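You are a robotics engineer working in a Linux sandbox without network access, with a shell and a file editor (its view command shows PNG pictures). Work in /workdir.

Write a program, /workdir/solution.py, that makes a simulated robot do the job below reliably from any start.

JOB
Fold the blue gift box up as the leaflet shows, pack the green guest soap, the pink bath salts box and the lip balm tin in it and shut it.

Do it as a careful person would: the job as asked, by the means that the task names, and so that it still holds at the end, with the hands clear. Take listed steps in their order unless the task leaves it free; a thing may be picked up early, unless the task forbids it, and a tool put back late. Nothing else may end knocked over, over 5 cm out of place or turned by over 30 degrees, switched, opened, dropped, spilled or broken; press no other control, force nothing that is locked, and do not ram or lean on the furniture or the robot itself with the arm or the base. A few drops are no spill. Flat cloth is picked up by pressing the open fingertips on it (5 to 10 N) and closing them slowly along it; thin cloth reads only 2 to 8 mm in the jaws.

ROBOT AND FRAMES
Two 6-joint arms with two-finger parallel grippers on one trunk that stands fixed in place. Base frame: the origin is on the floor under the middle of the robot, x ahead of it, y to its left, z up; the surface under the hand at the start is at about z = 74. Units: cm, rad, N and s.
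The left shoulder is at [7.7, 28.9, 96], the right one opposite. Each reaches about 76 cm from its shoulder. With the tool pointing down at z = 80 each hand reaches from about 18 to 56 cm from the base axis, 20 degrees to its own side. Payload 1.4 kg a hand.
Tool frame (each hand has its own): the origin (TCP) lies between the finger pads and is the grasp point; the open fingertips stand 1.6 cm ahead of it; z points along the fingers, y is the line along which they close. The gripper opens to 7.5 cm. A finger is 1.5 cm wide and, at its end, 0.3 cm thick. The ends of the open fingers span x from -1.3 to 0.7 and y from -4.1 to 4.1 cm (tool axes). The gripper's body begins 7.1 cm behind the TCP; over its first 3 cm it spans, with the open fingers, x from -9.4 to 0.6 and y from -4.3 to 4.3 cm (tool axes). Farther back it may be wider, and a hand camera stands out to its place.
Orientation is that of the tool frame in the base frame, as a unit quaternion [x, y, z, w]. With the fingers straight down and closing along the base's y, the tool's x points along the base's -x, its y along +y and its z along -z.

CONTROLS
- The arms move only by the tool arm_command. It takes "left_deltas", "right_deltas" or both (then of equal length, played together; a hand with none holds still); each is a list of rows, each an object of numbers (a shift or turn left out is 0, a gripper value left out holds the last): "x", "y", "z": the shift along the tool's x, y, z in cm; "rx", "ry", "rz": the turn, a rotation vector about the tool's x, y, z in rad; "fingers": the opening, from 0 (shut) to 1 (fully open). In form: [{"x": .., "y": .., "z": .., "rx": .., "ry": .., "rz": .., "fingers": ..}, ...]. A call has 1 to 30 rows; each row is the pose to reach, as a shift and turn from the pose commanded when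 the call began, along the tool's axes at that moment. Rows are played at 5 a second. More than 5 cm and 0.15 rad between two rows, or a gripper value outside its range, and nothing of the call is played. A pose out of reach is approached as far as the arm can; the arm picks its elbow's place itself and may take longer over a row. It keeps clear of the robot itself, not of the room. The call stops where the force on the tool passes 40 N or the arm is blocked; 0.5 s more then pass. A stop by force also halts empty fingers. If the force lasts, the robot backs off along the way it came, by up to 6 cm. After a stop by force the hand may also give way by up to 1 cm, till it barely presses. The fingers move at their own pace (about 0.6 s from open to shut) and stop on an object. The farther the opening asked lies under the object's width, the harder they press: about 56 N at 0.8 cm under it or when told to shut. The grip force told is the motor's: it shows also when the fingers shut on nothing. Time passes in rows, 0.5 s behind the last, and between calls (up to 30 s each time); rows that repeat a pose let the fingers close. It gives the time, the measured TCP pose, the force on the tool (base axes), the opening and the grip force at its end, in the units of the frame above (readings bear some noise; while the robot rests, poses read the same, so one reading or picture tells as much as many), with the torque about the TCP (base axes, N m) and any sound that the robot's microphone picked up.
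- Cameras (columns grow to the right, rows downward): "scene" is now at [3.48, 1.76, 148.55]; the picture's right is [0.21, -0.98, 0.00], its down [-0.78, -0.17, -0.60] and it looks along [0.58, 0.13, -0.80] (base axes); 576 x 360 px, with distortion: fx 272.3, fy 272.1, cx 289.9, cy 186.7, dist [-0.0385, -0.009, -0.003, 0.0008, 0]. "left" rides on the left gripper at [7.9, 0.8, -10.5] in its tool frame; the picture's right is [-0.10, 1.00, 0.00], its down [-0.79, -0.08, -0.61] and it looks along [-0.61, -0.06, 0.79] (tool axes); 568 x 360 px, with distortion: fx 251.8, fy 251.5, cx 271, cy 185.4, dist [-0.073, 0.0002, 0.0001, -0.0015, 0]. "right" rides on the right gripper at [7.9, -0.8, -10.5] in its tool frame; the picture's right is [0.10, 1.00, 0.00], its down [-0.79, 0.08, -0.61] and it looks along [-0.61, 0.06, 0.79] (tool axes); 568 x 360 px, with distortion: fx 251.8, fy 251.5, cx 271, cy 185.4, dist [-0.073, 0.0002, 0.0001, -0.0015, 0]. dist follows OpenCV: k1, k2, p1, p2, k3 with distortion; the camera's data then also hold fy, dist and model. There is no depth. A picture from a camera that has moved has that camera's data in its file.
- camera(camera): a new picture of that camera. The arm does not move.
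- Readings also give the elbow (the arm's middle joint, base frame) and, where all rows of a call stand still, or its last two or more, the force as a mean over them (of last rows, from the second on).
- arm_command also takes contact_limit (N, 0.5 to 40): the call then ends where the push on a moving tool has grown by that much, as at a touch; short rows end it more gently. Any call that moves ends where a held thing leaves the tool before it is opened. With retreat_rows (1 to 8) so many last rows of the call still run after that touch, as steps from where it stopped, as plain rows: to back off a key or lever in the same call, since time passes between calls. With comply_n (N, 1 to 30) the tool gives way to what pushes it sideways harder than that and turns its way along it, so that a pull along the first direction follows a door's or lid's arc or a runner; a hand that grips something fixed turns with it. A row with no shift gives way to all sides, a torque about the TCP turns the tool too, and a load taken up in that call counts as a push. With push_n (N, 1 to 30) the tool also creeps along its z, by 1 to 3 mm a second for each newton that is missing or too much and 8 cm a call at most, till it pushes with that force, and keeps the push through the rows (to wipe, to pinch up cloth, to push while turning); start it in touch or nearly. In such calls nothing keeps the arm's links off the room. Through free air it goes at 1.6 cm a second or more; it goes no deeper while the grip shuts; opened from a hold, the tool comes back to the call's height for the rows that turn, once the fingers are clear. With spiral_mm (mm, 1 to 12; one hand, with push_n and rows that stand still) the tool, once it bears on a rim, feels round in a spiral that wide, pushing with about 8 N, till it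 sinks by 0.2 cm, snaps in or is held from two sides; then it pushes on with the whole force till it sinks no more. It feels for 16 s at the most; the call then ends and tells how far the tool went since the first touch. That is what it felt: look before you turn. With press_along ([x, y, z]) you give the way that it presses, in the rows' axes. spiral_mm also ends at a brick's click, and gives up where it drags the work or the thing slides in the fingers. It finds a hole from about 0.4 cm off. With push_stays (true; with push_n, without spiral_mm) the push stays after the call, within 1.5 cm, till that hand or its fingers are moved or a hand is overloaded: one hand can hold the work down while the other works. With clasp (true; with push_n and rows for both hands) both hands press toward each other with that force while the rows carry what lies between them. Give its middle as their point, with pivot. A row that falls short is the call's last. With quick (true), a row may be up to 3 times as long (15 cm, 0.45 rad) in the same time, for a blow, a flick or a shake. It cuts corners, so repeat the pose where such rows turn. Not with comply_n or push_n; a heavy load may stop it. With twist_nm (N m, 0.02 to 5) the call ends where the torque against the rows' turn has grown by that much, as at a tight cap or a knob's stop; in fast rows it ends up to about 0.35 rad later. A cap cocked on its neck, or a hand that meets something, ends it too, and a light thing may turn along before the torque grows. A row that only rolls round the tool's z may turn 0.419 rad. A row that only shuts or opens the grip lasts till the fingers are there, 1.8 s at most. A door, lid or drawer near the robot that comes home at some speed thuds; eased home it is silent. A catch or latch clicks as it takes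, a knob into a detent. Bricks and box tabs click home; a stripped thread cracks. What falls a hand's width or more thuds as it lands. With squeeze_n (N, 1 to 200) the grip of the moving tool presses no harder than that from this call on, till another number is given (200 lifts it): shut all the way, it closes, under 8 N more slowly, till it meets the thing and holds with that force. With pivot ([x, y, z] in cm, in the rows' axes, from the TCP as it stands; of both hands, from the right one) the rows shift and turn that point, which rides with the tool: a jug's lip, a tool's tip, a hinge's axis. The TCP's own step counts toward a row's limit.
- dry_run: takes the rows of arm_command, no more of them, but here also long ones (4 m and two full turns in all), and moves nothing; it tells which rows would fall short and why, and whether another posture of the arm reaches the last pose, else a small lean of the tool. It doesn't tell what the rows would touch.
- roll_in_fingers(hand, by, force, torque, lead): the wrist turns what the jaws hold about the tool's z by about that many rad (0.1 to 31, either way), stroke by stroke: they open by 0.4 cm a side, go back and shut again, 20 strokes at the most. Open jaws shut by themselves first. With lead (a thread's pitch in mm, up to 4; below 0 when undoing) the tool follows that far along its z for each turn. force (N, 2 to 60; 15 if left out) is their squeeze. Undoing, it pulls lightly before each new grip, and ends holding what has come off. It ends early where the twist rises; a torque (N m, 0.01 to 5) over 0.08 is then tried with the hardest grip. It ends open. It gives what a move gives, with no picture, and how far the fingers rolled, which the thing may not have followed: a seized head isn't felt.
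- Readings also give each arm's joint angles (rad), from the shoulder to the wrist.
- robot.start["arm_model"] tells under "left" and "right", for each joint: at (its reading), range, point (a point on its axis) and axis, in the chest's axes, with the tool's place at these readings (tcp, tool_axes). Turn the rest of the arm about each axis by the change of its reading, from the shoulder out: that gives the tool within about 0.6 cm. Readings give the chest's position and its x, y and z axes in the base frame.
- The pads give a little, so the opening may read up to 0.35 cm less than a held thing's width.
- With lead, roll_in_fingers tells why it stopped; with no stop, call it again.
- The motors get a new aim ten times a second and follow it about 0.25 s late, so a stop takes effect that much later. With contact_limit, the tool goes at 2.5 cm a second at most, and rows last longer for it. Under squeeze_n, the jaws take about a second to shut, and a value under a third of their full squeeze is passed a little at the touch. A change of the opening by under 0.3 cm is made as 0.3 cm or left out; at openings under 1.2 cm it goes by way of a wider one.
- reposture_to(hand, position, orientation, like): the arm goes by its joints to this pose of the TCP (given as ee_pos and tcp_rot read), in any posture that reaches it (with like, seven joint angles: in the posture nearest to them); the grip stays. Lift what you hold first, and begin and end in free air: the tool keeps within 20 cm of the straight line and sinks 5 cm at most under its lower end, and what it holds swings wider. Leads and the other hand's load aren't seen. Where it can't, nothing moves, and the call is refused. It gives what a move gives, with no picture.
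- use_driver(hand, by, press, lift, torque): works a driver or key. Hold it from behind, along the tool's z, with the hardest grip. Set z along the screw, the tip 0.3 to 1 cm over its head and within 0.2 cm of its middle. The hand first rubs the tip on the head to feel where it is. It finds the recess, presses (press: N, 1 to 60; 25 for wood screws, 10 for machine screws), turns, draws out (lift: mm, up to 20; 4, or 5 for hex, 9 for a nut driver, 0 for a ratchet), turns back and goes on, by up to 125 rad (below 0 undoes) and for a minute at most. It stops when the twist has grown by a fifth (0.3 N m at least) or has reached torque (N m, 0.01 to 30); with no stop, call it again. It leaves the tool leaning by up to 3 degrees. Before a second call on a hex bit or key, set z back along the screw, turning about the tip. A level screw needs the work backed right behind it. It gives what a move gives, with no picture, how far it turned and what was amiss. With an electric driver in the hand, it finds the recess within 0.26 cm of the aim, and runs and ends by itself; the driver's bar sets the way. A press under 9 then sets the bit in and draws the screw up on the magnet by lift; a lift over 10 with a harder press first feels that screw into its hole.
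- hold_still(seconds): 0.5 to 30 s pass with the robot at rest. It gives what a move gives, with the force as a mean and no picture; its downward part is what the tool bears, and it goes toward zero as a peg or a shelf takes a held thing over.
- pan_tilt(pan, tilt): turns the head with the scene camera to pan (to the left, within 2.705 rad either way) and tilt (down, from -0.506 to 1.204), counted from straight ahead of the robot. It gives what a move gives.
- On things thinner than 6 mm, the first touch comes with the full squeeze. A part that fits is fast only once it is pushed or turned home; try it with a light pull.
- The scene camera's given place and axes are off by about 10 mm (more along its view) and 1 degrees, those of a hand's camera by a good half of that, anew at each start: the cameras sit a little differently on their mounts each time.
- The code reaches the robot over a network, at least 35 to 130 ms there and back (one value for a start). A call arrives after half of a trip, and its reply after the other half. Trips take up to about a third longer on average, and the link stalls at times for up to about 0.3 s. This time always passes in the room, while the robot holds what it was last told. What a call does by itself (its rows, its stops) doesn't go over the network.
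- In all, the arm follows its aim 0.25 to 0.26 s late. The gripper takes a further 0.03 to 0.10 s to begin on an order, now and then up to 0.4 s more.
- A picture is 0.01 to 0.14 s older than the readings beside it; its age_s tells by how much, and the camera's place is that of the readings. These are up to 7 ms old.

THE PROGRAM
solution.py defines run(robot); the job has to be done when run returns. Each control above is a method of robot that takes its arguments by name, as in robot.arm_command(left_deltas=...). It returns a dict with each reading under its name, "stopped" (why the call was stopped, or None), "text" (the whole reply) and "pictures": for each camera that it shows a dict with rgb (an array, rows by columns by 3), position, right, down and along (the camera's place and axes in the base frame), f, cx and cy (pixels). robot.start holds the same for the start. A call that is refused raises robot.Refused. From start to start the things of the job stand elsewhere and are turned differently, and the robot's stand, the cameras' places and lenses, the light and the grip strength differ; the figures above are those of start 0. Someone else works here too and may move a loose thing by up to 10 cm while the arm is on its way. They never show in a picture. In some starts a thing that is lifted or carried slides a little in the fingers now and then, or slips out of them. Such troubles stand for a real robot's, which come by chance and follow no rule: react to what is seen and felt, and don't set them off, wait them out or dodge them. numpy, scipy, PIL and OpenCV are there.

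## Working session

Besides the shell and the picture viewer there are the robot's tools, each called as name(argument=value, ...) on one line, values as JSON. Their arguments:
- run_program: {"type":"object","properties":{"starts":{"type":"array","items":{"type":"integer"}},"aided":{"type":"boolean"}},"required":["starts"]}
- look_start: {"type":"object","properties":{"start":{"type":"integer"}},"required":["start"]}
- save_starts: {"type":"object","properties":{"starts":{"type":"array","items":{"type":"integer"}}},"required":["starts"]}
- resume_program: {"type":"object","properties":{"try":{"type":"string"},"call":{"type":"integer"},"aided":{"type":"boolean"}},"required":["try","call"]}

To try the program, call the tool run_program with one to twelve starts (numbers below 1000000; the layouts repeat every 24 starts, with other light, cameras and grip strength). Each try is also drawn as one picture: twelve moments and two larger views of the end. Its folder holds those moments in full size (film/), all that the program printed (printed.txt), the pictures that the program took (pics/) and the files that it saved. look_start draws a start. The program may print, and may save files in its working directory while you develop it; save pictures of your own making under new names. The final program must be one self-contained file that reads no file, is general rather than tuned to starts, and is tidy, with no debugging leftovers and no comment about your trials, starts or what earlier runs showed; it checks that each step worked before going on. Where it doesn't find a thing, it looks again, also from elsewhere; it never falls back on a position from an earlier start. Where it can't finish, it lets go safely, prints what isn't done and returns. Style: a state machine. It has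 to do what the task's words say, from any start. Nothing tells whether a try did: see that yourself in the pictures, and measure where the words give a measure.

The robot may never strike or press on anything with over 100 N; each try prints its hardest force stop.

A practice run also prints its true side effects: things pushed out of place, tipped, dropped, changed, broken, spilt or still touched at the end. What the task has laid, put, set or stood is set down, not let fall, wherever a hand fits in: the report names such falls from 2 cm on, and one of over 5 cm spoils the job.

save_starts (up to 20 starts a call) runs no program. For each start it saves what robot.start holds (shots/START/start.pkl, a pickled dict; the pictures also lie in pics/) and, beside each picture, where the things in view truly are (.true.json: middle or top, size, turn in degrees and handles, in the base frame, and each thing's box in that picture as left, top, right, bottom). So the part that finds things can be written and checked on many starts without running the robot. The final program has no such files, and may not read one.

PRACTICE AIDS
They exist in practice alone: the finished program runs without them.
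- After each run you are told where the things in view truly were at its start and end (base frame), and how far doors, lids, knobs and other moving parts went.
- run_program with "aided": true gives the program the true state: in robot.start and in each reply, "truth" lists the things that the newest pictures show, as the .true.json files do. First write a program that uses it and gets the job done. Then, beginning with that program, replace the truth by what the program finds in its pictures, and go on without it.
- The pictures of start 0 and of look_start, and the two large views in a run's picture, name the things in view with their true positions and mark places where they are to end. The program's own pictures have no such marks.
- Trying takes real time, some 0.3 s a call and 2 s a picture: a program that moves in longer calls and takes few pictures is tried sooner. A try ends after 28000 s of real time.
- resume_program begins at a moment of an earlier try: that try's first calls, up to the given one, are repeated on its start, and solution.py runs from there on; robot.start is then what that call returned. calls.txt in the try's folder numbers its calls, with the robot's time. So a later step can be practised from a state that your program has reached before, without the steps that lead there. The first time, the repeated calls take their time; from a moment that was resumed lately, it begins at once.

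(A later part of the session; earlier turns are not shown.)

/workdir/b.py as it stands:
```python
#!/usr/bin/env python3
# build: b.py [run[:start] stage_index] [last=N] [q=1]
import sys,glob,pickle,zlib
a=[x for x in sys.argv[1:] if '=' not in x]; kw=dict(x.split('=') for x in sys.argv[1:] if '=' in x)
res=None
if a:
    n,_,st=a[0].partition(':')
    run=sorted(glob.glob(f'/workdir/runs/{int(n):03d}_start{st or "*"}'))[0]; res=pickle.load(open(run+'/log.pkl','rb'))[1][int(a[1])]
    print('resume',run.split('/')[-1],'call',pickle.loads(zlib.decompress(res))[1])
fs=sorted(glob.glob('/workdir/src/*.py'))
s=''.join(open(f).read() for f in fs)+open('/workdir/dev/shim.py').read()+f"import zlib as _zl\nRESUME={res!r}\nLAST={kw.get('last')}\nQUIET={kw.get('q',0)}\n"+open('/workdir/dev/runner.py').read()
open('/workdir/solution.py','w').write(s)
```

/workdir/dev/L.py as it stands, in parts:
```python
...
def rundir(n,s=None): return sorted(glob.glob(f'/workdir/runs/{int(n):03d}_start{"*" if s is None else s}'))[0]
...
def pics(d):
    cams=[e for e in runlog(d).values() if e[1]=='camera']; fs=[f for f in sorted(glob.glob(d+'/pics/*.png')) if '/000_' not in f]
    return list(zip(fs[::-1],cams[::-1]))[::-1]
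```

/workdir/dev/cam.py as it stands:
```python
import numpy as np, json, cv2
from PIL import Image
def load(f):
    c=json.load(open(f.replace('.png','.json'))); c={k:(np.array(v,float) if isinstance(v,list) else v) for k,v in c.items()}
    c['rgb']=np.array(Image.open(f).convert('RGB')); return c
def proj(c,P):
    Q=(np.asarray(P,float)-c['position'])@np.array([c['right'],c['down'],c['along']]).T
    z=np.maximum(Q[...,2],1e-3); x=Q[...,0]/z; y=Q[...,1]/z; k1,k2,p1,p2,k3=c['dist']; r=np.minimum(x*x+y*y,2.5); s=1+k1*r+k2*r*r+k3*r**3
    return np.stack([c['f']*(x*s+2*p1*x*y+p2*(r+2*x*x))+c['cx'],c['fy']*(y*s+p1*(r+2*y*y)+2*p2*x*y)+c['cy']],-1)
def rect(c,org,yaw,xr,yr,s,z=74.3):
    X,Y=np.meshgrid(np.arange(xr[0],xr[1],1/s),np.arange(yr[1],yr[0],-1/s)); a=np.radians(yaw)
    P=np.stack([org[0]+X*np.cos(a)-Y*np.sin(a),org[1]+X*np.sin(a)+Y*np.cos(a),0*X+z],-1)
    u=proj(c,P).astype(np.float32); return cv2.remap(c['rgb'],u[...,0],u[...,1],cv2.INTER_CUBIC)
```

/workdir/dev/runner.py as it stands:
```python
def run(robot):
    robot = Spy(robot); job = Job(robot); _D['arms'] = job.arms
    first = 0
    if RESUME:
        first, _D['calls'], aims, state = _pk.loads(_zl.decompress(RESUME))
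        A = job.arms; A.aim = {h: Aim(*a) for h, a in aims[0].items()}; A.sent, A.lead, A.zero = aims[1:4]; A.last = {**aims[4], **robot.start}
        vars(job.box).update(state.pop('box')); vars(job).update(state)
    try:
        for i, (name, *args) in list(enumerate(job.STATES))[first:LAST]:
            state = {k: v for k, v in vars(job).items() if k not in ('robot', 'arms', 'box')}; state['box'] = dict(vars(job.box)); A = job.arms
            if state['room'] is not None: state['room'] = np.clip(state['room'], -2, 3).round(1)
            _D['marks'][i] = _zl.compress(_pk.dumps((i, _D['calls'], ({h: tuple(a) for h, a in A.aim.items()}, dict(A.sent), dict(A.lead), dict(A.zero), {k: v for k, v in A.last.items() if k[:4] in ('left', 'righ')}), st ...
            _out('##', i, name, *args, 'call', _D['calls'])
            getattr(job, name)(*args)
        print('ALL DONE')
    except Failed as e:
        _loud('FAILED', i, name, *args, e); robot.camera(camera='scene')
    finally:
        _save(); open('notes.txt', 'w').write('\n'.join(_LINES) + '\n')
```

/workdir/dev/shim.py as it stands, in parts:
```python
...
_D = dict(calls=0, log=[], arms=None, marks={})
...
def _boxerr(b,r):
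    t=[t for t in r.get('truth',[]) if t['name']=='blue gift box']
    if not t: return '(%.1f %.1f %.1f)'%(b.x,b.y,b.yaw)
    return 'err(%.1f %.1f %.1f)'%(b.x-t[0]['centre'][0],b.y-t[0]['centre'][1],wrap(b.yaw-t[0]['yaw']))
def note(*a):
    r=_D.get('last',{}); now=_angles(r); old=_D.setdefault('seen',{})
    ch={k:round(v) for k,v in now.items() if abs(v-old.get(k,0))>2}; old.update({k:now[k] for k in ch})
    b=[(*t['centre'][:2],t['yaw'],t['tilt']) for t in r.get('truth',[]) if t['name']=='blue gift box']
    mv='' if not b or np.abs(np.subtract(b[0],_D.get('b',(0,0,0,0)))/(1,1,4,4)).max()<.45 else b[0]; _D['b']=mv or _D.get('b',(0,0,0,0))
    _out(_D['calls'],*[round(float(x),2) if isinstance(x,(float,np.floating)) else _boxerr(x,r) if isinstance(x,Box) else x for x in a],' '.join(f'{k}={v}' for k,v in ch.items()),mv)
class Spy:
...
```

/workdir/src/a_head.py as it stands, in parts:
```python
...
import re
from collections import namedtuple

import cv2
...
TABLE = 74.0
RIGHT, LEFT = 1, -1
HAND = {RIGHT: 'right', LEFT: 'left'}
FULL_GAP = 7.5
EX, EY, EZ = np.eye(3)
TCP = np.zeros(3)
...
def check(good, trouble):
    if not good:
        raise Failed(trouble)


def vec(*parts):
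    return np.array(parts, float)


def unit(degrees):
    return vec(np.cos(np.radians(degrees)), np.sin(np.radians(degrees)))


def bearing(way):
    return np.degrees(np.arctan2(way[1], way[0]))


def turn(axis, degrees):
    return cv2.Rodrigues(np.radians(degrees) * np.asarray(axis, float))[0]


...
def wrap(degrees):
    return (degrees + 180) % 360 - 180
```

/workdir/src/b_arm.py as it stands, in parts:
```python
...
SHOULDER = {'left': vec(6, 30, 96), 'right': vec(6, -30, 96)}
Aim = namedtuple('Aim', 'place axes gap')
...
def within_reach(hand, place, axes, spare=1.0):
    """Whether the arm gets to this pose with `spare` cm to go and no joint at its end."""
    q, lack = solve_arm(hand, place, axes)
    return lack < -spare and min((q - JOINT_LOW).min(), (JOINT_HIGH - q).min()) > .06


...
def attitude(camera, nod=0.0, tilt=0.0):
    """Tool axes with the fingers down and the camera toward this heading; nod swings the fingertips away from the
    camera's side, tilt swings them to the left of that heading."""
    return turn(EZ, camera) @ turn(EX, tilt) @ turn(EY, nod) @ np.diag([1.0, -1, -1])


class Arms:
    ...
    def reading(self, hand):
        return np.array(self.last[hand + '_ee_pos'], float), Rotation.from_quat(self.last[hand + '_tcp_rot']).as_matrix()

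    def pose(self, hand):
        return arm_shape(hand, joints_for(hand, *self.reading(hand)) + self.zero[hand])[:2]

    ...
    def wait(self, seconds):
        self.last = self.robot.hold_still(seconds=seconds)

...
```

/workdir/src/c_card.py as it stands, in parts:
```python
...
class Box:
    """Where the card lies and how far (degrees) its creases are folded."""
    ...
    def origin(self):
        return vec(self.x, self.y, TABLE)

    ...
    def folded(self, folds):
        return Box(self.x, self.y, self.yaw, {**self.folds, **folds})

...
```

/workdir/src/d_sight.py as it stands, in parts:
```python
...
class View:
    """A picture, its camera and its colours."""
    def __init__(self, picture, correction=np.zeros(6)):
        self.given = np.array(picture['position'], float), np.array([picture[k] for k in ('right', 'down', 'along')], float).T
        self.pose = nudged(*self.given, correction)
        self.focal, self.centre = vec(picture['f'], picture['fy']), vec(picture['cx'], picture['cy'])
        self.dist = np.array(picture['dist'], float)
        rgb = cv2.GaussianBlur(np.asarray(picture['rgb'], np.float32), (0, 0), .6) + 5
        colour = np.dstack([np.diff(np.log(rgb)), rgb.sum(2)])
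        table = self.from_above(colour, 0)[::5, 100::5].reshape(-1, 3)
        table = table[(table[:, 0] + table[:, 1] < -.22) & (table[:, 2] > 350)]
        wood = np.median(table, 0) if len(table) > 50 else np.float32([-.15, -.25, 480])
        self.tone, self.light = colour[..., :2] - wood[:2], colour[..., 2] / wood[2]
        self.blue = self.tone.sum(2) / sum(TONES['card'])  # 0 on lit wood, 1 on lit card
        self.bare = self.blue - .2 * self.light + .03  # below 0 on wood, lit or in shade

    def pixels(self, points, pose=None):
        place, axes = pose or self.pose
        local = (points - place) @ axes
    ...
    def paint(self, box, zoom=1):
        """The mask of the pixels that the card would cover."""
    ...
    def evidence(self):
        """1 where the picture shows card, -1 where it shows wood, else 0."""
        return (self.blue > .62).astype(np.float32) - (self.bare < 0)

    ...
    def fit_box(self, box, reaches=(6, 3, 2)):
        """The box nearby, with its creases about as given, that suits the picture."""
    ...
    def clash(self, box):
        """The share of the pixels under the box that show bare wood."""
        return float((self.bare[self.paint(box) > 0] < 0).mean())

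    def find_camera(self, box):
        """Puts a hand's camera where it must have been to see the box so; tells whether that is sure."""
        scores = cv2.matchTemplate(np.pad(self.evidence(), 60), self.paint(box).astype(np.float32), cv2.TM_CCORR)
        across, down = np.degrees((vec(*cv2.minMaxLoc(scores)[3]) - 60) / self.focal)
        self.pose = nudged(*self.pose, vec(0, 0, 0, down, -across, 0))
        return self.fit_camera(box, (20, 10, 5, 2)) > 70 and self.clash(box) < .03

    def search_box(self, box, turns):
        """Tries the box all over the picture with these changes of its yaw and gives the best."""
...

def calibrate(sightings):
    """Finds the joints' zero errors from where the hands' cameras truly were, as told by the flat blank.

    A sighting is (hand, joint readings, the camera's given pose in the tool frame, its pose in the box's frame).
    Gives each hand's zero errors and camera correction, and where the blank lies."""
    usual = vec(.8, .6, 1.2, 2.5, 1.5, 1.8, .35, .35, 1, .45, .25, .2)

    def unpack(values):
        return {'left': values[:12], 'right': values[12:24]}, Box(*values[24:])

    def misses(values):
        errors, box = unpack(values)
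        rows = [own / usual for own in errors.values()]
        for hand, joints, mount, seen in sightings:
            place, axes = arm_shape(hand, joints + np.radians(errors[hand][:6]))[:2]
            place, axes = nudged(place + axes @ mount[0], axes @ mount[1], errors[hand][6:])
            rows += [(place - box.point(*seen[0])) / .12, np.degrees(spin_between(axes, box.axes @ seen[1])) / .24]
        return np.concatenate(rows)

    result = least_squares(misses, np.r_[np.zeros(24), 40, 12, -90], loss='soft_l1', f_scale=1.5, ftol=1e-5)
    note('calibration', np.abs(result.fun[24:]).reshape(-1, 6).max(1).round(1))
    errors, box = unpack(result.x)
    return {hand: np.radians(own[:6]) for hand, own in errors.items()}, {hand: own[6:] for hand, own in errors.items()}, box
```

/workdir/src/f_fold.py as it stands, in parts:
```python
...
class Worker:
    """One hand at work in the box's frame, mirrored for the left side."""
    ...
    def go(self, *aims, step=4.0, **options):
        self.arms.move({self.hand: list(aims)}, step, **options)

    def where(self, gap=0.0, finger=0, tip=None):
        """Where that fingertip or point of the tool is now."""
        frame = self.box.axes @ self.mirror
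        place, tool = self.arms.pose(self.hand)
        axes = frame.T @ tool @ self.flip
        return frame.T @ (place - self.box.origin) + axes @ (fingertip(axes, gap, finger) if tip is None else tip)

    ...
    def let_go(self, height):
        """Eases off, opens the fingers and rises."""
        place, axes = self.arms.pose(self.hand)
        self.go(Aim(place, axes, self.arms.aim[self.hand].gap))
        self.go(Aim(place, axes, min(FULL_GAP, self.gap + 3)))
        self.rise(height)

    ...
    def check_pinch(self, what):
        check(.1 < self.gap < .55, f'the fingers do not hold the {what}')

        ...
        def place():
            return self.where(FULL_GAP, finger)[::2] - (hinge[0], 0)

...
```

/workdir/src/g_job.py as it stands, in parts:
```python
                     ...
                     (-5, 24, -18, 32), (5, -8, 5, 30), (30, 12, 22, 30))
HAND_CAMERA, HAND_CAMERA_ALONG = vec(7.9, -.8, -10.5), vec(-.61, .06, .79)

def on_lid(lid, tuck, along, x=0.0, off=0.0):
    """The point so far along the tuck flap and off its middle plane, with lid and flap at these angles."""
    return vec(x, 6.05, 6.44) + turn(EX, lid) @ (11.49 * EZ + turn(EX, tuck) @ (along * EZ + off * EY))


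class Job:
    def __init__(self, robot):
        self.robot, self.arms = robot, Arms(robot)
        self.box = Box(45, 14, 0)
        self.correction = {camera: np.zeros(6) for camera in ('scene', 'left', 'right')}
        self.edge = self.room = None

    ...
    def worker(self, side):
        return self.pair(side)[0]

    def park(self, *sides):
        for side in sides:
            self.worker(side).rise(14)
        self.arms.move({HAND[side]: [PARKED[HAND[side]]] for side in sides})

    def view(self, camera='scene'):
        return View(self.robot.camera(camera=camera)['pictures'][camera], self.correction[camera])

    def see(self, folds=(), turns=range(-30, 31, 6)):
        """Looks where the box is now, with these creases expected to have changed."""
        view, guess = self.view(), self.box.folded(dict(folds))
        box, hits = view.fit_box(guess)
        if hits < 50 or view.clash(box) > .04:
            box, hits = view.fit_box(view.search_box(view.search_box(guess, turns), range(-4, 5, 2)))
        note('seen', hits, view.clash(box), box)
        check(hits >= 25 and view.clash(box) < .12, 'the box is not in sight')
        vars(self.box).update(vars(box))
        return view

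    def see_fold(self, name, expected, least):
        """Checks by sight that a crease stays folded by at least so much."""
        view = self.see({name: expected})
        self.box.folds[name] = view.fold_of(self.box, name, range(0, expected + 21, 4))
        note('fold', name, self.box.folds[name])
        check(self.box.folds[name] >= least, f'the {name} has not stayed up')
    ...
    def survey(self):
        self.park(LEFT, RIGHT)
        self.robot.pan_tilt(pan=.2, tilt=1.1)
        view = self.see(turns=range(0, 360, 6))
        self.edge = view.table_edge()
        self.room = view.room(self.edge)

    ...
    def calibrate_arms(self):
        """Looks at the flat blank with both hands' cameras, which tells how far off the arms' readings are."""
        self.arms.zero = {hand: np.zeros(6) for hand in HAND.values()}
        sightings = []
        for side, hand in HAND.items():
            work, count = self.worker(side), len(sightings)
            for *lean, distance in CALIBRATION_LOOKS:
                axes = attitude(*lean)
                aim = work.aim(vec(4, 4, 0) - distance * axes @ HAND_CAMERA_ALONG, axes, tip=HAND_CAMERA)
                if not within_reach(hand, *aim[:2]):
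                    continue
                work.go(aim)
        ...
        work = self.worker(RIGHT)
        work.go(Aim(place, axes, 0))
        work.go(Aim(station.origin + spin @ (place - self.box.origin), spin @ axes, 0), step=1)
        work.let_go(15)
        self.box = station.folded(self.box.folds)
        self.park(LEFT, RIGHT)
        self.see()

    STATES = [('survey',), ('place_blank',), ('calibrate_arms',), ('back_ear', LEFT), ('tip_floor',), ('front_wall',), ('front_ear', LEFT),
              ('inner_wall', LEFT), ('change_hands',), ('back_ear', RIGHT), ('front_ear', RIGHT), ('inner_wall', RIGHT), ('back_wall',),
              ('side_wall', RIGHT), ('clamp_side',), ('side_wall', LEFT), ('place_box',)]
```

View /tmp/m.png

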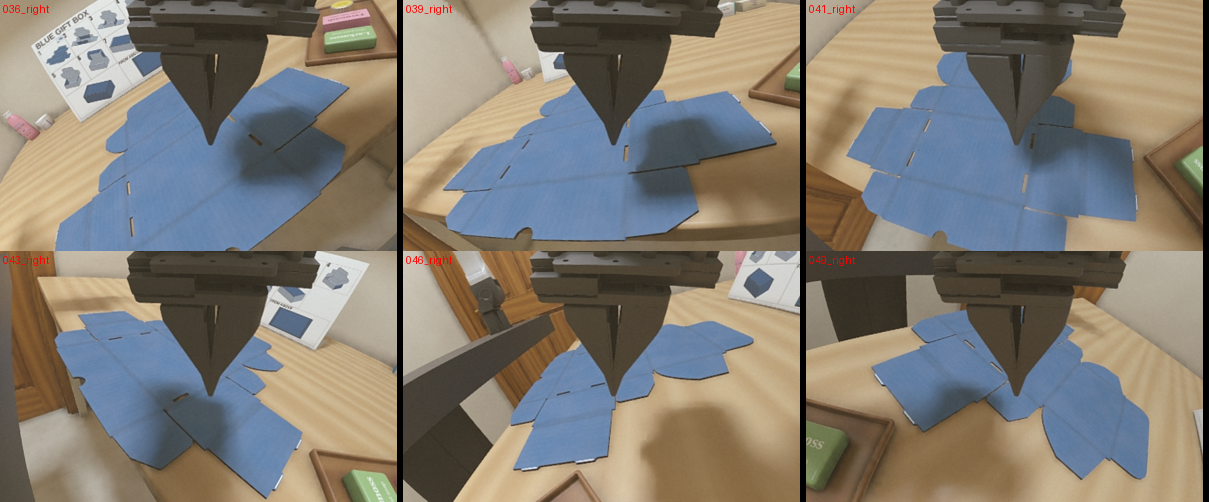

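```bash
cd /workdir && python3 - <<'EOF'
import re
def sub(f,a,b,n=1):
    s=open(f).read(); assert a in s,(f,a); open(f,'w').write(s.replace(a,b,n))
sub('src/d_sight.py','''        scores = cv2.matchTemplate(np.pad(self.evidence(), 60)''','''        rows, columns = np.indices(self.blue.shape)
        own_fingers = np.abs(columns - self.centre[0]) < .85 * (rows - self.centre[1] + 50)
        self.blue[own_fingers] = self.bare[own_fingers] = np.nan
        scores = cv2.matchTemplate(np.pad(self.evidence(), 60)''')
s=open('src/g_job.py').read()
i=s.index("    STATES = [")
s=s[:i]+'''    # ------------------------------------------------------------ packing

    def grasp_for(self, name, gift):
        """The nod and the poses, for looking and for gripping, of the handiest grasp that is within reach; else None."""
        home = bearing(SHOULDER['right'][:2] - gift.place)
        headings = [home] if name == 'tin' else sorted((gift.heading, gift.heading + 180), key=lambda h: abs(wrap(h - home)))
        for tilt, nod, heading in product((0, 7, -7, 13, -13), (30, 36, 24, 42), headings):
            axes = attitude(heading, nod, tilt)
            grip = vec(*gift.place, TABLE + 2.3 + 2 * abs(axes[2, 1])) - .8 * axes[:, 2] * (1, 1, 0)
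            look = grip - 9 * axes[:, 2] + 4 * EZ
            if all(within_reach('right', place, axes) for place in (grip, grip + 5 * EZ, look)):
                return nod, Aim(look, axes, FULL_GAP), Aim(grip, axes, FULL_GAP)
        return None

    def find_gifts(self):
        """Where the gifts lie that are not yet packed."""
        found = {}
        for pan in (HEAD[0], -.4, .6):
            if pan != HEAD[0]:
                self.robot.pan_tilt(pan=pan, tilt=HEAD[1])
            view = self.view()
            found = {name: found.get(name) or view.gift(name) for name in GIFT_WIDTH if name not in self.packed}
            if all(found.values()):
                break
        if pan != HEAD[0]:
            self.robot.pan_tilt(*HEAD)
        note('gifts', found)
        check(all(found.values()), 'a gift is not in sight')
        return found

    def draw_nearer(self, gift):
        """Presses lightly on a gift that is too far to grip and slides it to where the last one was taken from."""
        work = Worker(self.arms, Box(0, 0, 0), 'right', RIGHT)
        home = bearing(SHOULDER['right'][:2] - gift.place)
        way = unit(home if self.emptied is None else bearing(self.emptied - gift.place))
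        start = vec(*gift.place + .5 * way, 2.4)
        end = start + 8 * vec(*way, 0)
        leans = [attitude(home + 90, 0, tilt) for tilt in range(30, 63, 2)]
        axes = next((axes for axes in leans if within_reach('right', *work.aim(start + 3 * EZ, axes)[:2])), leans[-1])
        work.go(work.aim(end + 8 * EZ, axes), work.aim(start + 3 * EZ, axes))
        work.go(work.aim(start, axes), work.aim(start, axes, force=-4 * EZ), step=1)
        work.go(work.aim(end, axes, force=vec(*1.5 * way, -4)), work.aim(end + 3 * EZ, axes), step=1.2)
        self.park(RIGHT)

    def pick(self):
        """Takes the next gift that is within reach and lifts it."""
        work = self.worker(RIGHT)
        for _ in range(4):
            self.see()
            gifts = self.find_gifts()
            name = next((name for name in gifts if self.grasp_for(name, gifts[name])), None)
            if name:
                break
            self.draw_nearer(min(gifts.values(), key=lambda gift: np.linalg.norm(gift.place - SHOULDER['right'][:2])))
        check(name, 'a gift is out of reach')
        gift = gifts[name]
        for _ in range(3):
            look = self.grasp_for(name, gift)[1]
            work.go(look._replace(place=vec(*look.place[:2], TABLE + 18), gap=0), look)
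            before, gift = gift, self.view('right').gift(name)
            note('closer', name, gift)
            check(gift and self.grasp_for(name, gift), f'the {name} is not where it was')
            if np.linalg.norm(gift.place - before.place) < 2:
                break
        nod, _, grip = self.grasp_for(name, gift)
        work.go(grip._replace(place=grip.place + 4 * EZ))
        work.go(grip, step=2)
        work.go(grip._replace(gap=0), squeeze_n=20)
        self.carried, self.emptied = (name, nod), gift.place
        note('gripped', work.gap, nod)
        self.check_carried()
        work.go(Aim(grip.place + 3 * EZ, grip.axes, 0), Aim(grip.place + 5 * EZ, grip.axes, 0), step=2)

    def check_carried(self):
        name = self.carried[0]
        check(abs(self.arms.gap('right') - GIFT_WIDTH[name]) < .6, f'the fingers do not hold the {name}')

    def put(self):
        """Sets the gift down in the next free place, from left to right."""
        work, (name, nod) = self.worker(RIGHT), self.carried
        x, tilt = SLOTS[len(self.packed)]
        level, axes = attitude(-90, nod + 3), attitude(-90, nod, tilt)
        goal = vec(x, .3, 2.3 + 2.2 * abs(axes[2, 1]))
        work.go(work.aim((max(24, work.where()[0]), -5, 8.5), level, tip=TCP))
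        self.check_carried()
        self.see()
        above = work.aim((.6 * x, -1.5, 11.5), attitude(-90, nod + 3, tilt), tip=TCP)
        work.go(work.aim((16, -3, 11.5), level, tip=TCP), above)
        self.check_carried()
        work.go(work.aim(goal, axes, tip=TCP), step=1.5)
        self.check_carried()
        gap = work.gap + 1
        note('down', work.where(tip=TCP))
        work.go(work.aim(goal, axes, gap, tip=TCP))
        work.go(work.aim(goal + (-.1 * x, 0, 2), axes, gap, tip=TCP), above._replace(gap=gap), step=2, squeeze_n=200)
        work.go(work.aim((22, -5, 15), level, tip=TCP))
        self.park(RIGHT)
        gift = self.see().gift(name)
        note('put', name, gift and self.box.axes[:2, :2].T @ (gift.place - self.box.origin[:2]))
        self.packed.append(name)

    # ------------------------------------------------------------ shutting

    def clamp_front(self, side):
        """This side's hand takes the box by its front wall."""
        work, grip, axes = self.worker(side), vec(6.2, -5.9, 5.2), attitude(0, 45)
        work.go(work.aim((16, -6, 14), axes, 5, tip=TCP), work.aim(grip + (1, 0, 6), axes, 4, tip=TCP))
        work.go(work.aim(grip, axes, 4, tip=TCP), step=2)
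        work.go(work.aim(grip, axes, 0, tip=TCP))
        note('clamped', work.gap)
        work.check_pinch('front wall')
        work.go(work.aim(grip, axes, 0, tip=TCP, force=-12 * EZ, at=(5, -4, 0)), step=1)

    def wing(self, side):
        """Twists a wing of the upright lid inward, then squeezes it flat on the lid so that it springs back to square."""
        work, helper = self.worker(side), self.worker(-side)
        hinge = vec(8.68, 6.2, 13.5)

        def aim(angle, gap=0.0, back=0.0):
            axes = attitude(-angle, 44)
            return work.aim(hinge + 4 * vec(*unit(-angle), 0) - back * axes[:, 2], axes, gap, tip=TCP)

        def from_side(x, y, gap):
            return work.aim((x, y, 14.3), attitude(0, 48), gap)

        self.clamp_front(-side)
        self.see()
        work.go(aim(0, 5, 7))
        work.go(aim(0, 5), step=2)
        work.go(aim(0), aim(0))
        note('wing pinched', work.gap)
        work.check_pinch('wing')
        work.go(*map(aim, range(5, 111, 5)), step=1.5)
        self.arms.wait(8)
        note('twisted')
        work.go(*map(aim, range(105, 59, -5)), step=1.5)
        work.go(aim(60, 4), aim(60, 4, 7), step=2)
        work.go(from_side(15, 5.6, 4.4))
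        work.go(from_side(5.5, 5.6, 4.4), step=1)
        work.go(from_side(5.5, 6, 0), step=1)
        thickness = work.gap
        note('squeezed', thickness)
        work.go(from_side(5.5, 5.6, 4.4), from_side(15, 5.6, 4.4), step=2)
        check(.45 < thickness < 1, 'the wing was not squeezed on the lid')
        self.box.folds[HAND[side] + ' wing'] = 90
        if side == RIGHT:
            helper.let_go(15)
            helper.go(helper.aim((18, -3, 17), attitude(0, 40)))
            self.see()

    def tuck(self):
        """Bends the tuck flap forward and holds it so, till it keeps the bend."""
        work = self.worker(LEFT)

        def aim(lid, hand, gap=0.0, back=0.0):
            axes = turn(EX, hand) @ attitude(0, 30)
            return work.aim(on_lid(lid, hand - lid, 3.8, 3) - back * axes[:, 2], axes, gap, tip=TCP)

        def path(*keys):
            return [aim(*key) for a, b in zip(keys, keys[1:]) for key in np.linspace(a, b, 8)[1:]]

        work.go(work.aim((13, 4, 27), turn(EX, 15) @ attitude(0, 35), 5, tip=TCP), aim(-1, 12, 5, 4.5))
        work.go(aim(-1, 4, 5), step=2)
        work.go(aim(-1, 4), aim(-1, 4))
        note('tuck pinched', work.gap)
        work.check_pinch('tuck flap')
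        work.go(*path((-1, 4), (-12, 60), (-30, 76)), step=1.5)
        self.arms.wait(30)
        note('tuck bent')
        work.go(*path((-30, 76), (3, 70)), step=1.5)
        work.go(aim(3, 70, 3), aim(3, 70, 3, 5), work.aim((12, 0, 25), turn(EX, 45) @ attitude(0, 40), 3), step=2)
        self.worker(RIGHT).let_go(15)
        self.park(RIGHT)
        self.see({'tuck': 59})

    def lower_lid(self):
        """Pushes the lid part way down, so that it stays leaning forward."""
        work = self.worker(LEFT)

        def aim(lid, along, off=.15, down=0.0):
            return work.aim(on_lid(lid, 0, along, 0, off), attitude(0, 42, np.interp(lid, (0, 50), (3, 20))), force=-down * EZ)

        work.go(work.aim((12, 3, 24), attitude(0, 45, 35)), work.aim((2, 8.5, 23), attitude(0, 42, 15)))
        work.go(aim(0, -1.5, 2), step=2)
        work.go(*(aim(lid, along, down=1) for lid, along in ((10, -2), (25, -2.7), (40, -3.3), (52, -3.8))), step=1)
        note('lid down')
        work.go(aim(20, -3, 1), aim(15, 4, 1), step=2)
        self.see({'lid': 18})

    def shut(self):
        work, helper = self.worker(RIGHT), self.worker(LEFT)
        stop = attitude(0, 42, -18)
        helper.go(helper.aim((2, 11, 14), attitude(0, 42, 0)), helper.aim((2, 10, 4), stop))
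        helper.go(helper.aim((2, 8.5, .8), stop), helper.aim((2, 6.5, .8), stop), step=1)
        helper.go(helper.aim((2, 6.5, .1), stop, force=-15 * EZ), step=1)
        note('stop', helper.where())

        def at(y, z, lean, gap, push=0.0, down=0.0):
            return work.aim((.5, y, z), attitude(0, 45, lean), gap, 1, force=(0, push, -down))

        def aim(lid, tuck, push, down, slack=0.0, up=0.0):
            front = on_lid(lid, tuck, 3.7, 0, .15)
            lean = np.clip(lid + tuck / 2 - 90, -10, 30)
            normal = turn(EX, lid) @ EY
            gap = (on_lid(lid, 0, 0, 0, .15) - front) @ normal / (turn(EX, lean) @ EY @ normal)
            return at(front[1], front[2] + up, lean, min(7.5, gap + slack), push, down)

        work.go(work.aim((16, -2, 23), attitude(0, 40)), aim(22, 62, 0, 0, 2.5, 4))
        for a in ((22, 68, 0, .5, 2.5), (35, 75, 0, 1, .5), (46, 78, 0, 2.5), (53, 85, 1, 3.5), (55, 100, 2, 3), (57, 115, 3, 3), (59, 122, 3.5, 3), (64, 120, 3.5, 3), (69, 116, 3, 3)):
            work.go(aim(*a), step=.7)
            note('shut', a, work.where(work.gap, 1) - on_lid(*a[:2], 3.7, 0, .15))
        for a in ((-4.7, 7.1, 15, 4.4, 1.5, 3), (-5.5, 7.2, 8, 4.8, 0, 3), (-7, 7, 0, 5, 0, 4), (-7.5, 6.6, 0, 5, 0, 10)):
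            work.go(at(*a), step=.5) or work.go(at(*a), step=.5)
            note('hand over', work.where(a[3], -1))
        self.arms.wait(3)
        work.go(at(-7.5, 6.6, 0, 5), at(-7.5, 8, 0, 5), step=.5)
        work.go(at(-8, 15, 10, 7), step=.7)
        helper.go(helper.aim((2, 9, 1), stop), helper.aim((2, 11, 14), attitude(0, 42, 0)), step=2)
        self.park(LEFT, RIGHT)
        self.see({'lid': 90, 'tuck': 90})

    STATES = [('survey',), ('place_blank',), ('calibrate_arms',), ('place_blank',), ('back_ear', LEFT), ('tip_floor',), ('front_wall',), ('front_ear', LEFT),
              ('inner_wall', LEFT), ('change_hands',), ('back_ear', RIGHT), ('front_ear', RIGHT), ('inner_wall', RIGHT), ('back_wall',),
              ('side_wall', RIGHT), ('clamp_side',), ('side_wall', LEFT), ('place_box',), ('pick',), ('put',), ('pick',), ('put',), ('pick',), ('put',),
              ('wing', RIGHT), ('wing', LEFT), ('tuck',), ('lower_lid',), ('shut',)]


'''
s=s.replace("HAND_CAMERA, HAND_CAMERA_ALONG","""HEAD = .2, 1.1  # pan and tilt
GIFT_WIDTH = {'soap': 4.5, 'salts': 4.0, 'tin': 4.25}
SLOTS = (-5.1, -14), (0, 0), (5.1, 14)  # X of a gift's place, and the hand's tilt that keeps it off the wall there
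HAND_CAMERA, HAND_CAMERA_ALONG""",1)
s=s.replace("self.edge = self.room = None","self.edge = self.room = self.carried = self.emptied = None\n        self.packed = []")
s=s.replace("self.robot.pan_tilt(pan=.2, tilt=1.1)","self.robot.pan_tilt(pan=HEAD[0], tilt=HEAD[1])").replace("self.robot.pan_tilt(*HEAD)","self.robot.pan_tilt(pan=HEAD[0], tilt=HEAD[1])")
s=s.replace("""        return View(self.robot.camera(camera=camera)['pictures'][camera], self.correction[camera])
""","""        view = View(self.robot.camera(camera=camera)['pictures'][camera], self.correction[camera])
        if camera in HAND.values():
            (read, read_axes), (true, true_axes) = self.arms.reading(camera), self.arms.pose(camera)
            spin = true_axes @ read_axes.T
            view.pose = true + spin @ (view.pose[0] - read), spin @ view.pose[1]
        return view
""")
s=s.replace("""        self.arms.zero = {hand: np.zeros(6) for hand in HAND.values()}
        sightings""","""        sightings""")
open('src/g_job.py','w').write(s)
sub('src/a_head.py','from collections import namedtuple','from collections import namedtuple\nfrom itertools import product')
sub('dev/runner.py',"vars(job.box).update(state.pop('box')); vars(job).update(state)","vars(job.box).update(state.pop('box')); vars(job).update(state); first = FIRST or first")
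sub('b.py',"LAST={kw.get('last')}","FIRST={kw.get('first')}\\nLAST={kw.get('last')}")
sub('dev/shim.py',"def note(*a):","""def _fmt(x,r):
    if isinstance(x,dict): return ' '.join(k+':'+str(_fmt(v,r)) for k,v in x.items())
    if isinstance(x,Gift):
        t=[t for t in r.get('truth',[]) if any(k in t['name'] for k in GIFT_WIDTH) and 'goal' not in t['name']]
        if not t: return '(%.1f %.1f %.0f)'%(*x.place,x.heading)
        t=min(t,key=lambda t:np.linalg.norm(x.place-t['centre'][:2])); return 'err(%.1f %.1f %.0f)'%(*(x.place-t['centre'][:2]),(x.heading-t['yaw']+90)%180-90)
    return round(float(x),2) if isinstance(x,(float,np.floating)) else _boxerr(x,r) if isinstance(x,Box) else x
def _gifts(r):
    T=r.get('truth',[]); b=[t for t in T if t['name']=='blue gift box']
    if not b: return ''
    b=b[0]; out=[]
    for t in T:
        n=[k for k in GIFT_WIDTH if k in t['name'] and 'goal' not in t['name']]
        if n:
            p=turn(EZ,-b['yaw'])@(vec(*t['centre'])-vec(*b['centre'][:2],74))
            if abs(p[0])<12: out.append('%s(%.1f %.1f %.1f y%.0f t%.0f)'%(n[0],*p,(t['yaw']-b['yaw'])%180-90,t['tilt']))
    return ' '.join(out)
def note(*a):
    if a[0]=='put': a=(*a,_gifts(_D['last']))""")
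sub('dev/shim.py',"*[round(float(x),2) if isinstance(x,(float,np.floating)) else _boxerr(x,r) if isinstance(x,Box) else x for x in a]","*[_fmt(x,r) for x in a]")
EOF
./b.py 62 16 first=17
```

```text
resume 062_start0 call 257
```

resume_program(try="062_start0", call=257, aided=true)

```text
start 0: the program ran to its end; ended at 951 s after 153 calls; force stops 0; side effects: none; picture: runs/064_start0/film.png
truly, at the start (base frame, cm): blue gift box middle [39.3, 18.3, 74.1], turned -90.0 degrees; green guest soap middle [58.3, -31.9, 75.4], turned -119.0 degrees; blue gift box inside top [39.7, 18.3, 74.3], turned -90.0 degrees; pink bath salts box middle [51.5, -28.1, 75.4], turned -119.0 degrees; lip balm tin middle [44.7, -24.3, 75.3], turned -119.0 degrees; blue gift box right front ear middle [30.4, 6.2, 74.1], turned to -0.0 degrees (shut 90.0, open 0.0); blue gift box front wall middle [30.3, 18.3, 74.1], turned to 0.0 degrees (shut 90.0, open 0.0); blue gift box right outer wall middle [39.3, 5.3, 74.1], turned to -0.0 degrees (shut 90.0, open 0.0); blue gift box right wall top middle [39.3, 1.8, 74.1], turned to 0.0 degrees (shut 90.0, open 0.0); blue gift box right inner wall middle [39.3, -1.6, 74.1], turned to 0.0 degrees (shut 90.0, open 0.0); blue gift box right back ear middle [48.2, 6.2, 74.1], turned to 0.0 degrees (shut 90.0, open 0.0); blue gift box back wall middle [48.4, 18.3, 74.1], turned to -0.0 degrees (shut 90.0, open 0.0); wooden gift tray middle [51.5, -28.1, 74.5], turned -119.0 degrees; blue gift box left front ear middle [30.3, 30.4, 74.1], turned to -0.0 degrees (shut 90.0, open 0.0); blue gift box left outer wall middle [39.3, 31.3, 74.1], turned to -0.0 degrees (shut 90.0, open 0.0); blue gift box left wall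 top middle [39.3, 34.8, 74.1], turned to 0.0 degrees (shut 90.0, open 0.0)
truly, at the end (base frame, cm): blue gift box middle [39.8, 10.7, 74.1], turned -87.0 degrees; green guest soap middle [40.7, 16.3, 75.3], turned -176.0 degrees; blue gift box inside top [40.2, 10.7, 74.3], turned -87.0 degrees; pink bath salts box middle [40.8, 11.0, 75.3], turned -178.0 degrees; lip balm tin middle [41.0, 5.4, 75.2], turned -125.0 degrees; blue gift box left lid wing middle [41.0, 19.4, 85.2], turned to 90.5 degrees (shut 90.0, open 0.0); blue gift box left wall top middle [39.3, 20.2, 80.5], turned to 87.0 degrees (shut 90.0, open 0.0); blue gift box left front ear middle [36.0, 20.0, 77.2], turned to 89.5 degrees (shut 90.0, open 0.0); blue gift box left outer wall middle [39.2, 20.5, 77.3], turned to 89.6 degrees (shut 90.0, open 0.0); blue gift box left inner wall middle [39.3, 19.8, 77.4], turned to 92.3 degrees (shut 90.0, open 0.0); blue gift box tuck flap middle [39.1, 10.6, 91.8], turned to 61.2 degrees (shut 90.0, open 0.0); blue gift box left back ear middle [42.5, 20.3, 77.1], turned to 89.5 degrees (shut 90.0, open 0.0); wooden gift tray middle [51.5, -28.1, 74.5], turned -119.0 degrees; blue gift box lid middle [43.7, 10.9, 85.9], turned to 17.8 degrees (shut 90.0, open 0.0); blue gift box front wall middle [33.9, 10.3, 77.3], turned to 89.9 degrees (shut 90.0, open 0.0); blue gift box right lid wing middle [41.9, 2.1, 85.2], turned to 90.4 degrees (shut 90.0, open 0.0)
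truly, parts that move: blue gift box right front ear turns from 90 (shut) to 0 (open) degrees: -0 at the start, -27.9 to 140.8 on the way, 89.5 at the end; blue gift box front wall turns from 90 (shut) to 0 (open) degrees: 0 at the start, 0 to 147 on the way, 89.9 at the end; blue gift box right outer wall turns from 90 (shut) to 0 (open) degrees: -0 at the start, -0 to 90.5 on the way, 89.6 at the end; blue gift box right wall top turns from 90 (shut) to 0 (open) degrees: 0 at the start, -0.2 to 155.1 on the way, 88 at the end; blue gift box right inner wall turns from 90 (shut) to 0 (open) degrees: 0 at the start, -1.3 to 108.7 on the way, 91.4 at the end; blue gift box right back ear turns from 90 (shut) to 0 (open) degrees: 0 at the start, 0 to 157.2 on the way, 89.5 at the end; blue gift box back wall turns from 90 (shut) to 0 (open) degrees: -0 at the start, -0.3 to 92.3 on the way, 91.2 at the end; blue gift box left front ear turns from 90 (shut) to 0 (open) degrees: -0 at the start, -27.9 to 140.2 on the way, 89.5 at the end
8 -1) salts:err(-0.9 -0.7 -1) tin:err(-0.9 -0.6 29)  
270 closer soap err(-1.1 -1.0 -1)  
273 gripped 4.48 30  
## 19 put call 274
276 seen 214 0.0 err(-0.4 -0.3 -0.3) Rtop=87 Rout=90 Rfe=90 
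278 down [-4.94  0.14  2.65] back=89 Rin=92 Rbe=90 
284 seen 222 0.0 err(-0.3 -0.2 -0.7)  
284 put soap [-5.27  0.87] soap(-5.5 1.2 1.3 y0 t0)  
## 20 pick call 284
285 seen 223 0.0 err(-0.3 -0.2 -0.6)  
286 gifts salts:err(-0.9 -0.8 -1) tin:err(-0.9 -0.6 29)  
288 closer salts err(-1.1 -0.8 -1)  
291 gripped 3.96 30  
## 21 put call 292
294 seen 222 0.0 err(-0.3 -0.2 -0.6)  
296 down [0.1  0.3  2.28]  (38.6, 10.7, -87.0, 0)
302 seen 209 0.0 err(-0.4 -0.2 -0.7)  
302 put salts [-0.07  0.87] soap(-5.5 1.2 1.3 y0 t0) salts(-0.1 1.1 1.3 y-1 t0)  
## 22 pick call 302
303 seen 207 0.0 err(-0.4 -0.2 -0.7)  
304 gifts tin:err(-0.9 -0.6 29)  
306 closer tin err(-1.0 -0.7 -61)  
309 gripped 4.22 30  
## 23 put call 310
312 seen 214 0.0 err(-0.4 -0.2 -0.7)  
314 down [5.28 0.16 2.68]  
320 seen 206 0.02 err(-0.4 -0.2 -0.4)  
320 put tin [5.5  0.41] soap(-5.5 1.2 1.3 y0 t0) salts(-0.2 1.1 1.3 y-1 t0) tin(5.4 0.9 1.2 y53 t0)  
## 24 wing 1 call 320
323 clamped 0.26  (39.2, 10.7, -88.0, 0)
325 seen 182 0.02 err(-0.4 -0.2 0.1)  
328 wing pinched 0.2  
330 twisted Rwing=110 
335 squeezed 0.62 Rwing=172 
341 seen 207 0.02 err(-0.3 -0.1 -0.2) Rwing=90 
## 25 wing -1 call 341
344 clamped 0.24  (39.7, 10.8, -86.0, 0)
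346 seen 154 0.0 err(-0.4 -0.4 -0.7)  
349 wing pinched 0.2  
351 twisted Lwing=110 
356 squeezed 0.62 Lwing=172 
## 26 tuck call 357
360 tuck pinched 0.2 tuck=4 Lwing=91 
362 tuck bent tuck=105 lid=-23 back=84 
370 seen 178 0.03 err(-0.4 -0.5 -0.4) tuck=62 lid=-8 back=91 
## 27 lower_lid call 370
373 lid down lid=40 
375 seen 28 0.0 err(48.0 -6.4 -10.7) lid=18 
## 28 shut call 375
380 stop [  3.91 -38.46  -0.53]  
383 shut (22, 68, 0, 0.5, 2.5) [ 14.39 -31.86  -8.11]  
384 shut (35, 75, 0, 1, 0.5) [ 14.01 -29.65  -7.38]  
385 shut (46, 78, 0, 2.5) [ 13.82 -28.02  -7.05]  
386 shut (53, 85, 1, 3.5) [ 13.35 -24.21  -7.45]  
387 shut (55, 100, 2, 3) [ 11.79 -19.56  -5.33]  
388 shut (57, 115, 3, 3) [ 11.55 -16.83  -6.54]  
389 shut (59, 122, 3.5, 3) [ 11.01 -14.73  -5.02]  
390 shut (64, 120, 3.5, 3) [ 11.05 -14.58  -5.36]  
391 shut (69, 116, 3, 3) [ 10.69 -14.66  -5.06]  
393 hand over [ 12.1  -20.44   2.69]  
395 hand over [ 12.49 -23.88   1.56]  
397 hand over [ 13.67 -27.43  -0.08]  
399 hand over [ 14.03 -28.28  -0.5 ]  
410 seen 39 0.0 err(47.1 -10.6 -10.3)  
ALL DONE
```

```bash
cd /workdir && cat > dev/ed.py <<'EOF'
def sub(f,a,b,n=1):
    f=f if '/' in f else __import__('glob').glob(f'/workdir/src/{f}_*.py')[0]
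    s=open(f).read(); assert a in s,(f,a); open(f,'w').write(s.replace(a,b,n))
def meth(f,name,new):
    """replace a method or function"""
    import re
    f=__import__('glob').glob(f'/workdir/src/{f}_*.py')[0]; s=open(f).read()
    m=re.search(r'^( *)def '+name+r'\(.*?(?=^\1(def |@|# ---|[A-Z])|^(class|def|# ---)|\Z)',s,re.S|re.M); assert m,name
    tail=m.group()[len(m.group().rstrip('\n')):]
    open(f,'w').write(s[:m.start()]+(new.strip('\n')+tail if new else '')+s[m.end():])
EOF
python3 - <<'EOF'
exec(open('/workdir/dev/ed.py').read())
meth('g','see','''
    def see(self, folds=(), turns=range(-30, 31, 6)):
        """Looks where the box is now, with these creases expected to have changed."""
        view, guess = self.view(), self.box.folded(dict(folds))
        box, hits = view.fit_box(guess)
        if hits < 70 or view.clash(box) > .04:
            found, count = view.fit_box(view.search_box(view.search_box(guess, turns), range(-4, 5, 2)))
            if count >= max(70, hits + 20) and view.clash(found) < .05:
                box, hits = found, count
            elif hits < 40:
                box = guess
        note('seen', hits, view.clash(box), box)
        check(view.clash(box) < .12 and view.evidence()[view.paint(box) > 0].mean() > .1, 'the box is not in sight')
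        vars(self.box).update(vars(box))
        return view
''')
sub('g',"""        self.see({'lid': 18})
""","""        work.go(work.aim((8, 11, 20), attitude(0, 42)))
        self.see({'lid': 18})
""")
sub('g',"""            note('shut', a,""","""            self.view(); note('shut', a,""")
EOF
./b.py 64 27
```

```text
resume 064_start0 call 370
```

resume_program(try="064_start0", call=370, aided=true)

```text
start 0: the program ran to its end; ended at 840 s after 7 calls; force stops 0; side effects: none; picture: runs/065_start0/film.png
truly, at the start (base frame, cm): blue gift box middle [39.3, 18.3, 74.1], turned -90.0 degrees; green guest soap middle [58.3, -31.9, 75.4], turned -119.0 degrees; blue gift box inside top [39.7, 18.3, 74.3], turned -90.0 degrees; pink bath salts box middle [51.5, -28.1, 75.4], turned -119.0 degrees; lip balm tin middle [44.7, -24.3, 75.3], turned -119.0 degrees; blue gift box right front ear middle [30.4, 6.2, 74.1], turned to -0.0 degrees (shut 90.0, open 0.0); blue gift box front wall middle [30.3, 18.3, 74.1], turned to 0.0 degrees (shut 90.0, open 0.0); blue gift box right outer wall middle [39.3, 5.3, 74.1], turned to -0.0 degrees (shut 90.0, open 0.0); blue gift box right wall top middle [39.3, 1.8, 74.1], turned to 0.0 degrees (shut 90.0, open 0.0); blue gift box right inner wall middle [39.3, -1.6, 74.1], turned to 0.0 degrees (shut 90.0, open 0.0); blue gift box right back ear middle [48.2, 6.2, 74.1], turned to 0.0 degrees (shut 90.0, open 0.0); blue gift box back wall middle [48.4, 18.3, 74.1], turned to -0.0 degrees (shut 90.0, open 0.0); wooden gift tray middle [51.5, -28.1, 74.5], turned -119.0 degrees; blue gift box left front ear middle [30.3, 30.4, 74.1], turned to -0.0 degrees (shut 90.0, open 0.0); blue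 gift box left outer wall middle [39.3, 31.3, 74.1], turned to -0.0 degrees (shut 90.0, open 0.0); blue gift box left wall top middle [39.3, 34.8, 74.1], turned to 0.0 degrees (shut 90.0, open 0.0)
truly, at the end (base frame, cm): blue gift box middle [39.7, 10.7, 74.1], turned -87.0 degrees; green guest soap middle [40.7, 16.3, 75.3], turned -176.0 degrees; blue gift box inside top [40.1, 10.7, 74.3], turned -87.0 degrees; pink bath salts box middle [40.8, 11.0, 75.3], turned -178.0 degrees; lip balm tin middle [41.0, 5.4, 75.2], turned -124.0 degrees; blue gift box left lid wing middle [40.9, 19.4, 85.2], turned to 90.5 degrees (shut 90.0, open 0.0); blue gift box lid middle [43.6, 10.9, 85.9], turned to 17.7 degrees (shut 90.0, open 0.0); blue gift box tuck flap middle [39.0, 10.6, 91.8], turned to 61.1 degrees (shut 90.0, open 0.0); blue gift box left wall top middle [39.2, 20.2, 80.5], turned to 87.0 degrees (shut 90.0, open 0.0); blue gift box back wall middle [45.6, 11.0, 77.3], turned to 91.2 degrees (shut 90.0, open 0.0); blue gift box left inner wall middle [39.2, 19.8, 77.4], turned to 92.4 degrees (shut 90.0, open 0.0); blue gift box left outer wall middle [39.2, 20.5, 77.3], turned to 89.6 degrees (shut 90.0, open 0.0); blue gift box right lid wing middle [41.9, 2.1, 85.2], turned to 90.4 degrees (shut 90.0, open 0.0); blue gift box left front ear middle [35.9, 20.0, 77.2], turned to 89.5 degrees (shut 90.0, open 0.0); blue gift box right wall top middle [40.3, 1.2, 80.5], turned to 88.0 degrees (shut 90.0, open 0.0); blue gift box front wall middle [33.8, 10.3, 77.3], turned to 89.9 degrees (shut 90.0, open 0.0)
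truly, parts that move: blue gift box right front ear turns from 90 (shut) to 0 (open) degrees: -0 at the start, -0 to 90 on the way, 89.5 at the end; blue gift box front wall turns from 90 (shut) to 0 (open) degrees: 0 at the start, 0 to 90.3 on the way, 89.9 at the end; blue gift box right outer wall turns from 90 (shut) to 0 (open) degrees: -0 at the start, -0 to 90.4 on the way, 89.6 at the end; blue gift box right wall top turns from 90 (shut) to 0 (open) degrees: 0 at the start, 0 to 88 on the way, 88 at the end; blue gift box right inner wall turns from 90 (shut) to 0 (open) degrees: 0 at the start, 0 to 93.1 on the way, 91.4 at the end; blue gift box right back ear turns from 90 (shut) to 0 (open) degrees: 0 at the start, 0 to 90 on the way, 89.5 at the end; blue gift box back wall turns from 90 (shut) to 0 (open) degrees: -0 at the start, -0 to 91.2 on the way, 91.2 at the end; blue gift box left front ear turns from 90 (shut) to 0 (open) degrees: -0 at the start, -0 to 89.5 on the way, 89.5 at the end
## 27 lower_lid call 370
373 lid down lid=40 tuck=61 Lwing=90 Rwing=90 back=91 Ltop=87 Rtop=88 front=90 Lin=92 Rin=91 Lout=90 (39.7, 10.7, -87.0, 0)
376 seen 93 0.22 err(-0.3 -0.1 -0.4) lid=18 Lbe=90 Lfe=90 
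FAILED 27 lower_lid the box is not in sight
```

```bash
cd /workdir && cat > dev/ov.py <<'EOF'
"""overlay truth/estimated box on the last scene picture: ov.py RUN[:S] [index]"""
exec(open('/workdir/dev/L.py').read())
n,_,s=sys.argv[1].partition(':'); d=rundir(n,s or None); out=[]
for k in (sys.argv[2:] or [-1]):
    f,e=[p for p in pics(d) if 'scene' in p[0]][int(k)]
    p=load(f); v=View(p); im=np.array(p['rgb']).copy()
    ev=np.dstack([(v.bare<0)*255,(v.blue>.62)*0,(v.blue>.62)*255]).astype(np.uint8)
    c=v.pixels(vec(38,10,82)).astype(int); sl=np.s_[max(0,c[1]-75):c[1]+75,c[0]-100:c[0]+100]
    out.append(cv2.resize(np.hstack([im[sl],ev[sl]]),None,fx=2.5,fy=2.5,interpolation=cv2.INTER_CUBIC))
Image.fromarray(np.vstack(out)).save('/tmp/m.png')
EOF
python3 dev/ov.py 65
```

```text
(no output)
```

View /tmp/m.png

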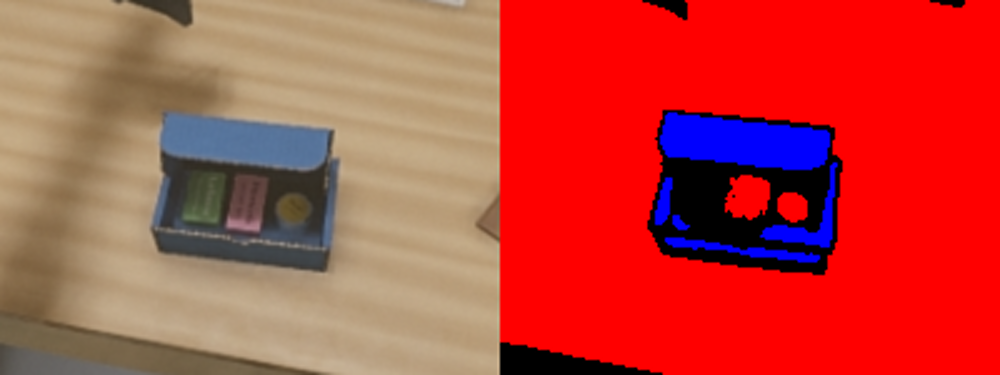

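```bash
cd /workdir && python3 - <<'EOF'
exec(open('/workdir/dev/ed.py').read())
sub('d',"""  # below 0 on wood, lit or in shade
""","""  # below 0 on wood, lit or in shade
        _, patch, stats, _ = cv2.connectedComponentsWithStats((self.bare < 0).astype(np.uint8))
        self.bare[(patch > 0) & (stats[patch, cv2.CC_STAT_AREA] < 900)] = 0  # gifts in the box are no wood
""")
sub('g',"""view.evidence()[view.paint(box) > 0].mean() > .1""","""view.evidence()[view.paint(box) > 0].mean() > .05""")
EOF
./b.py 64 27
```

```text
resume 064_start0 call 370
```

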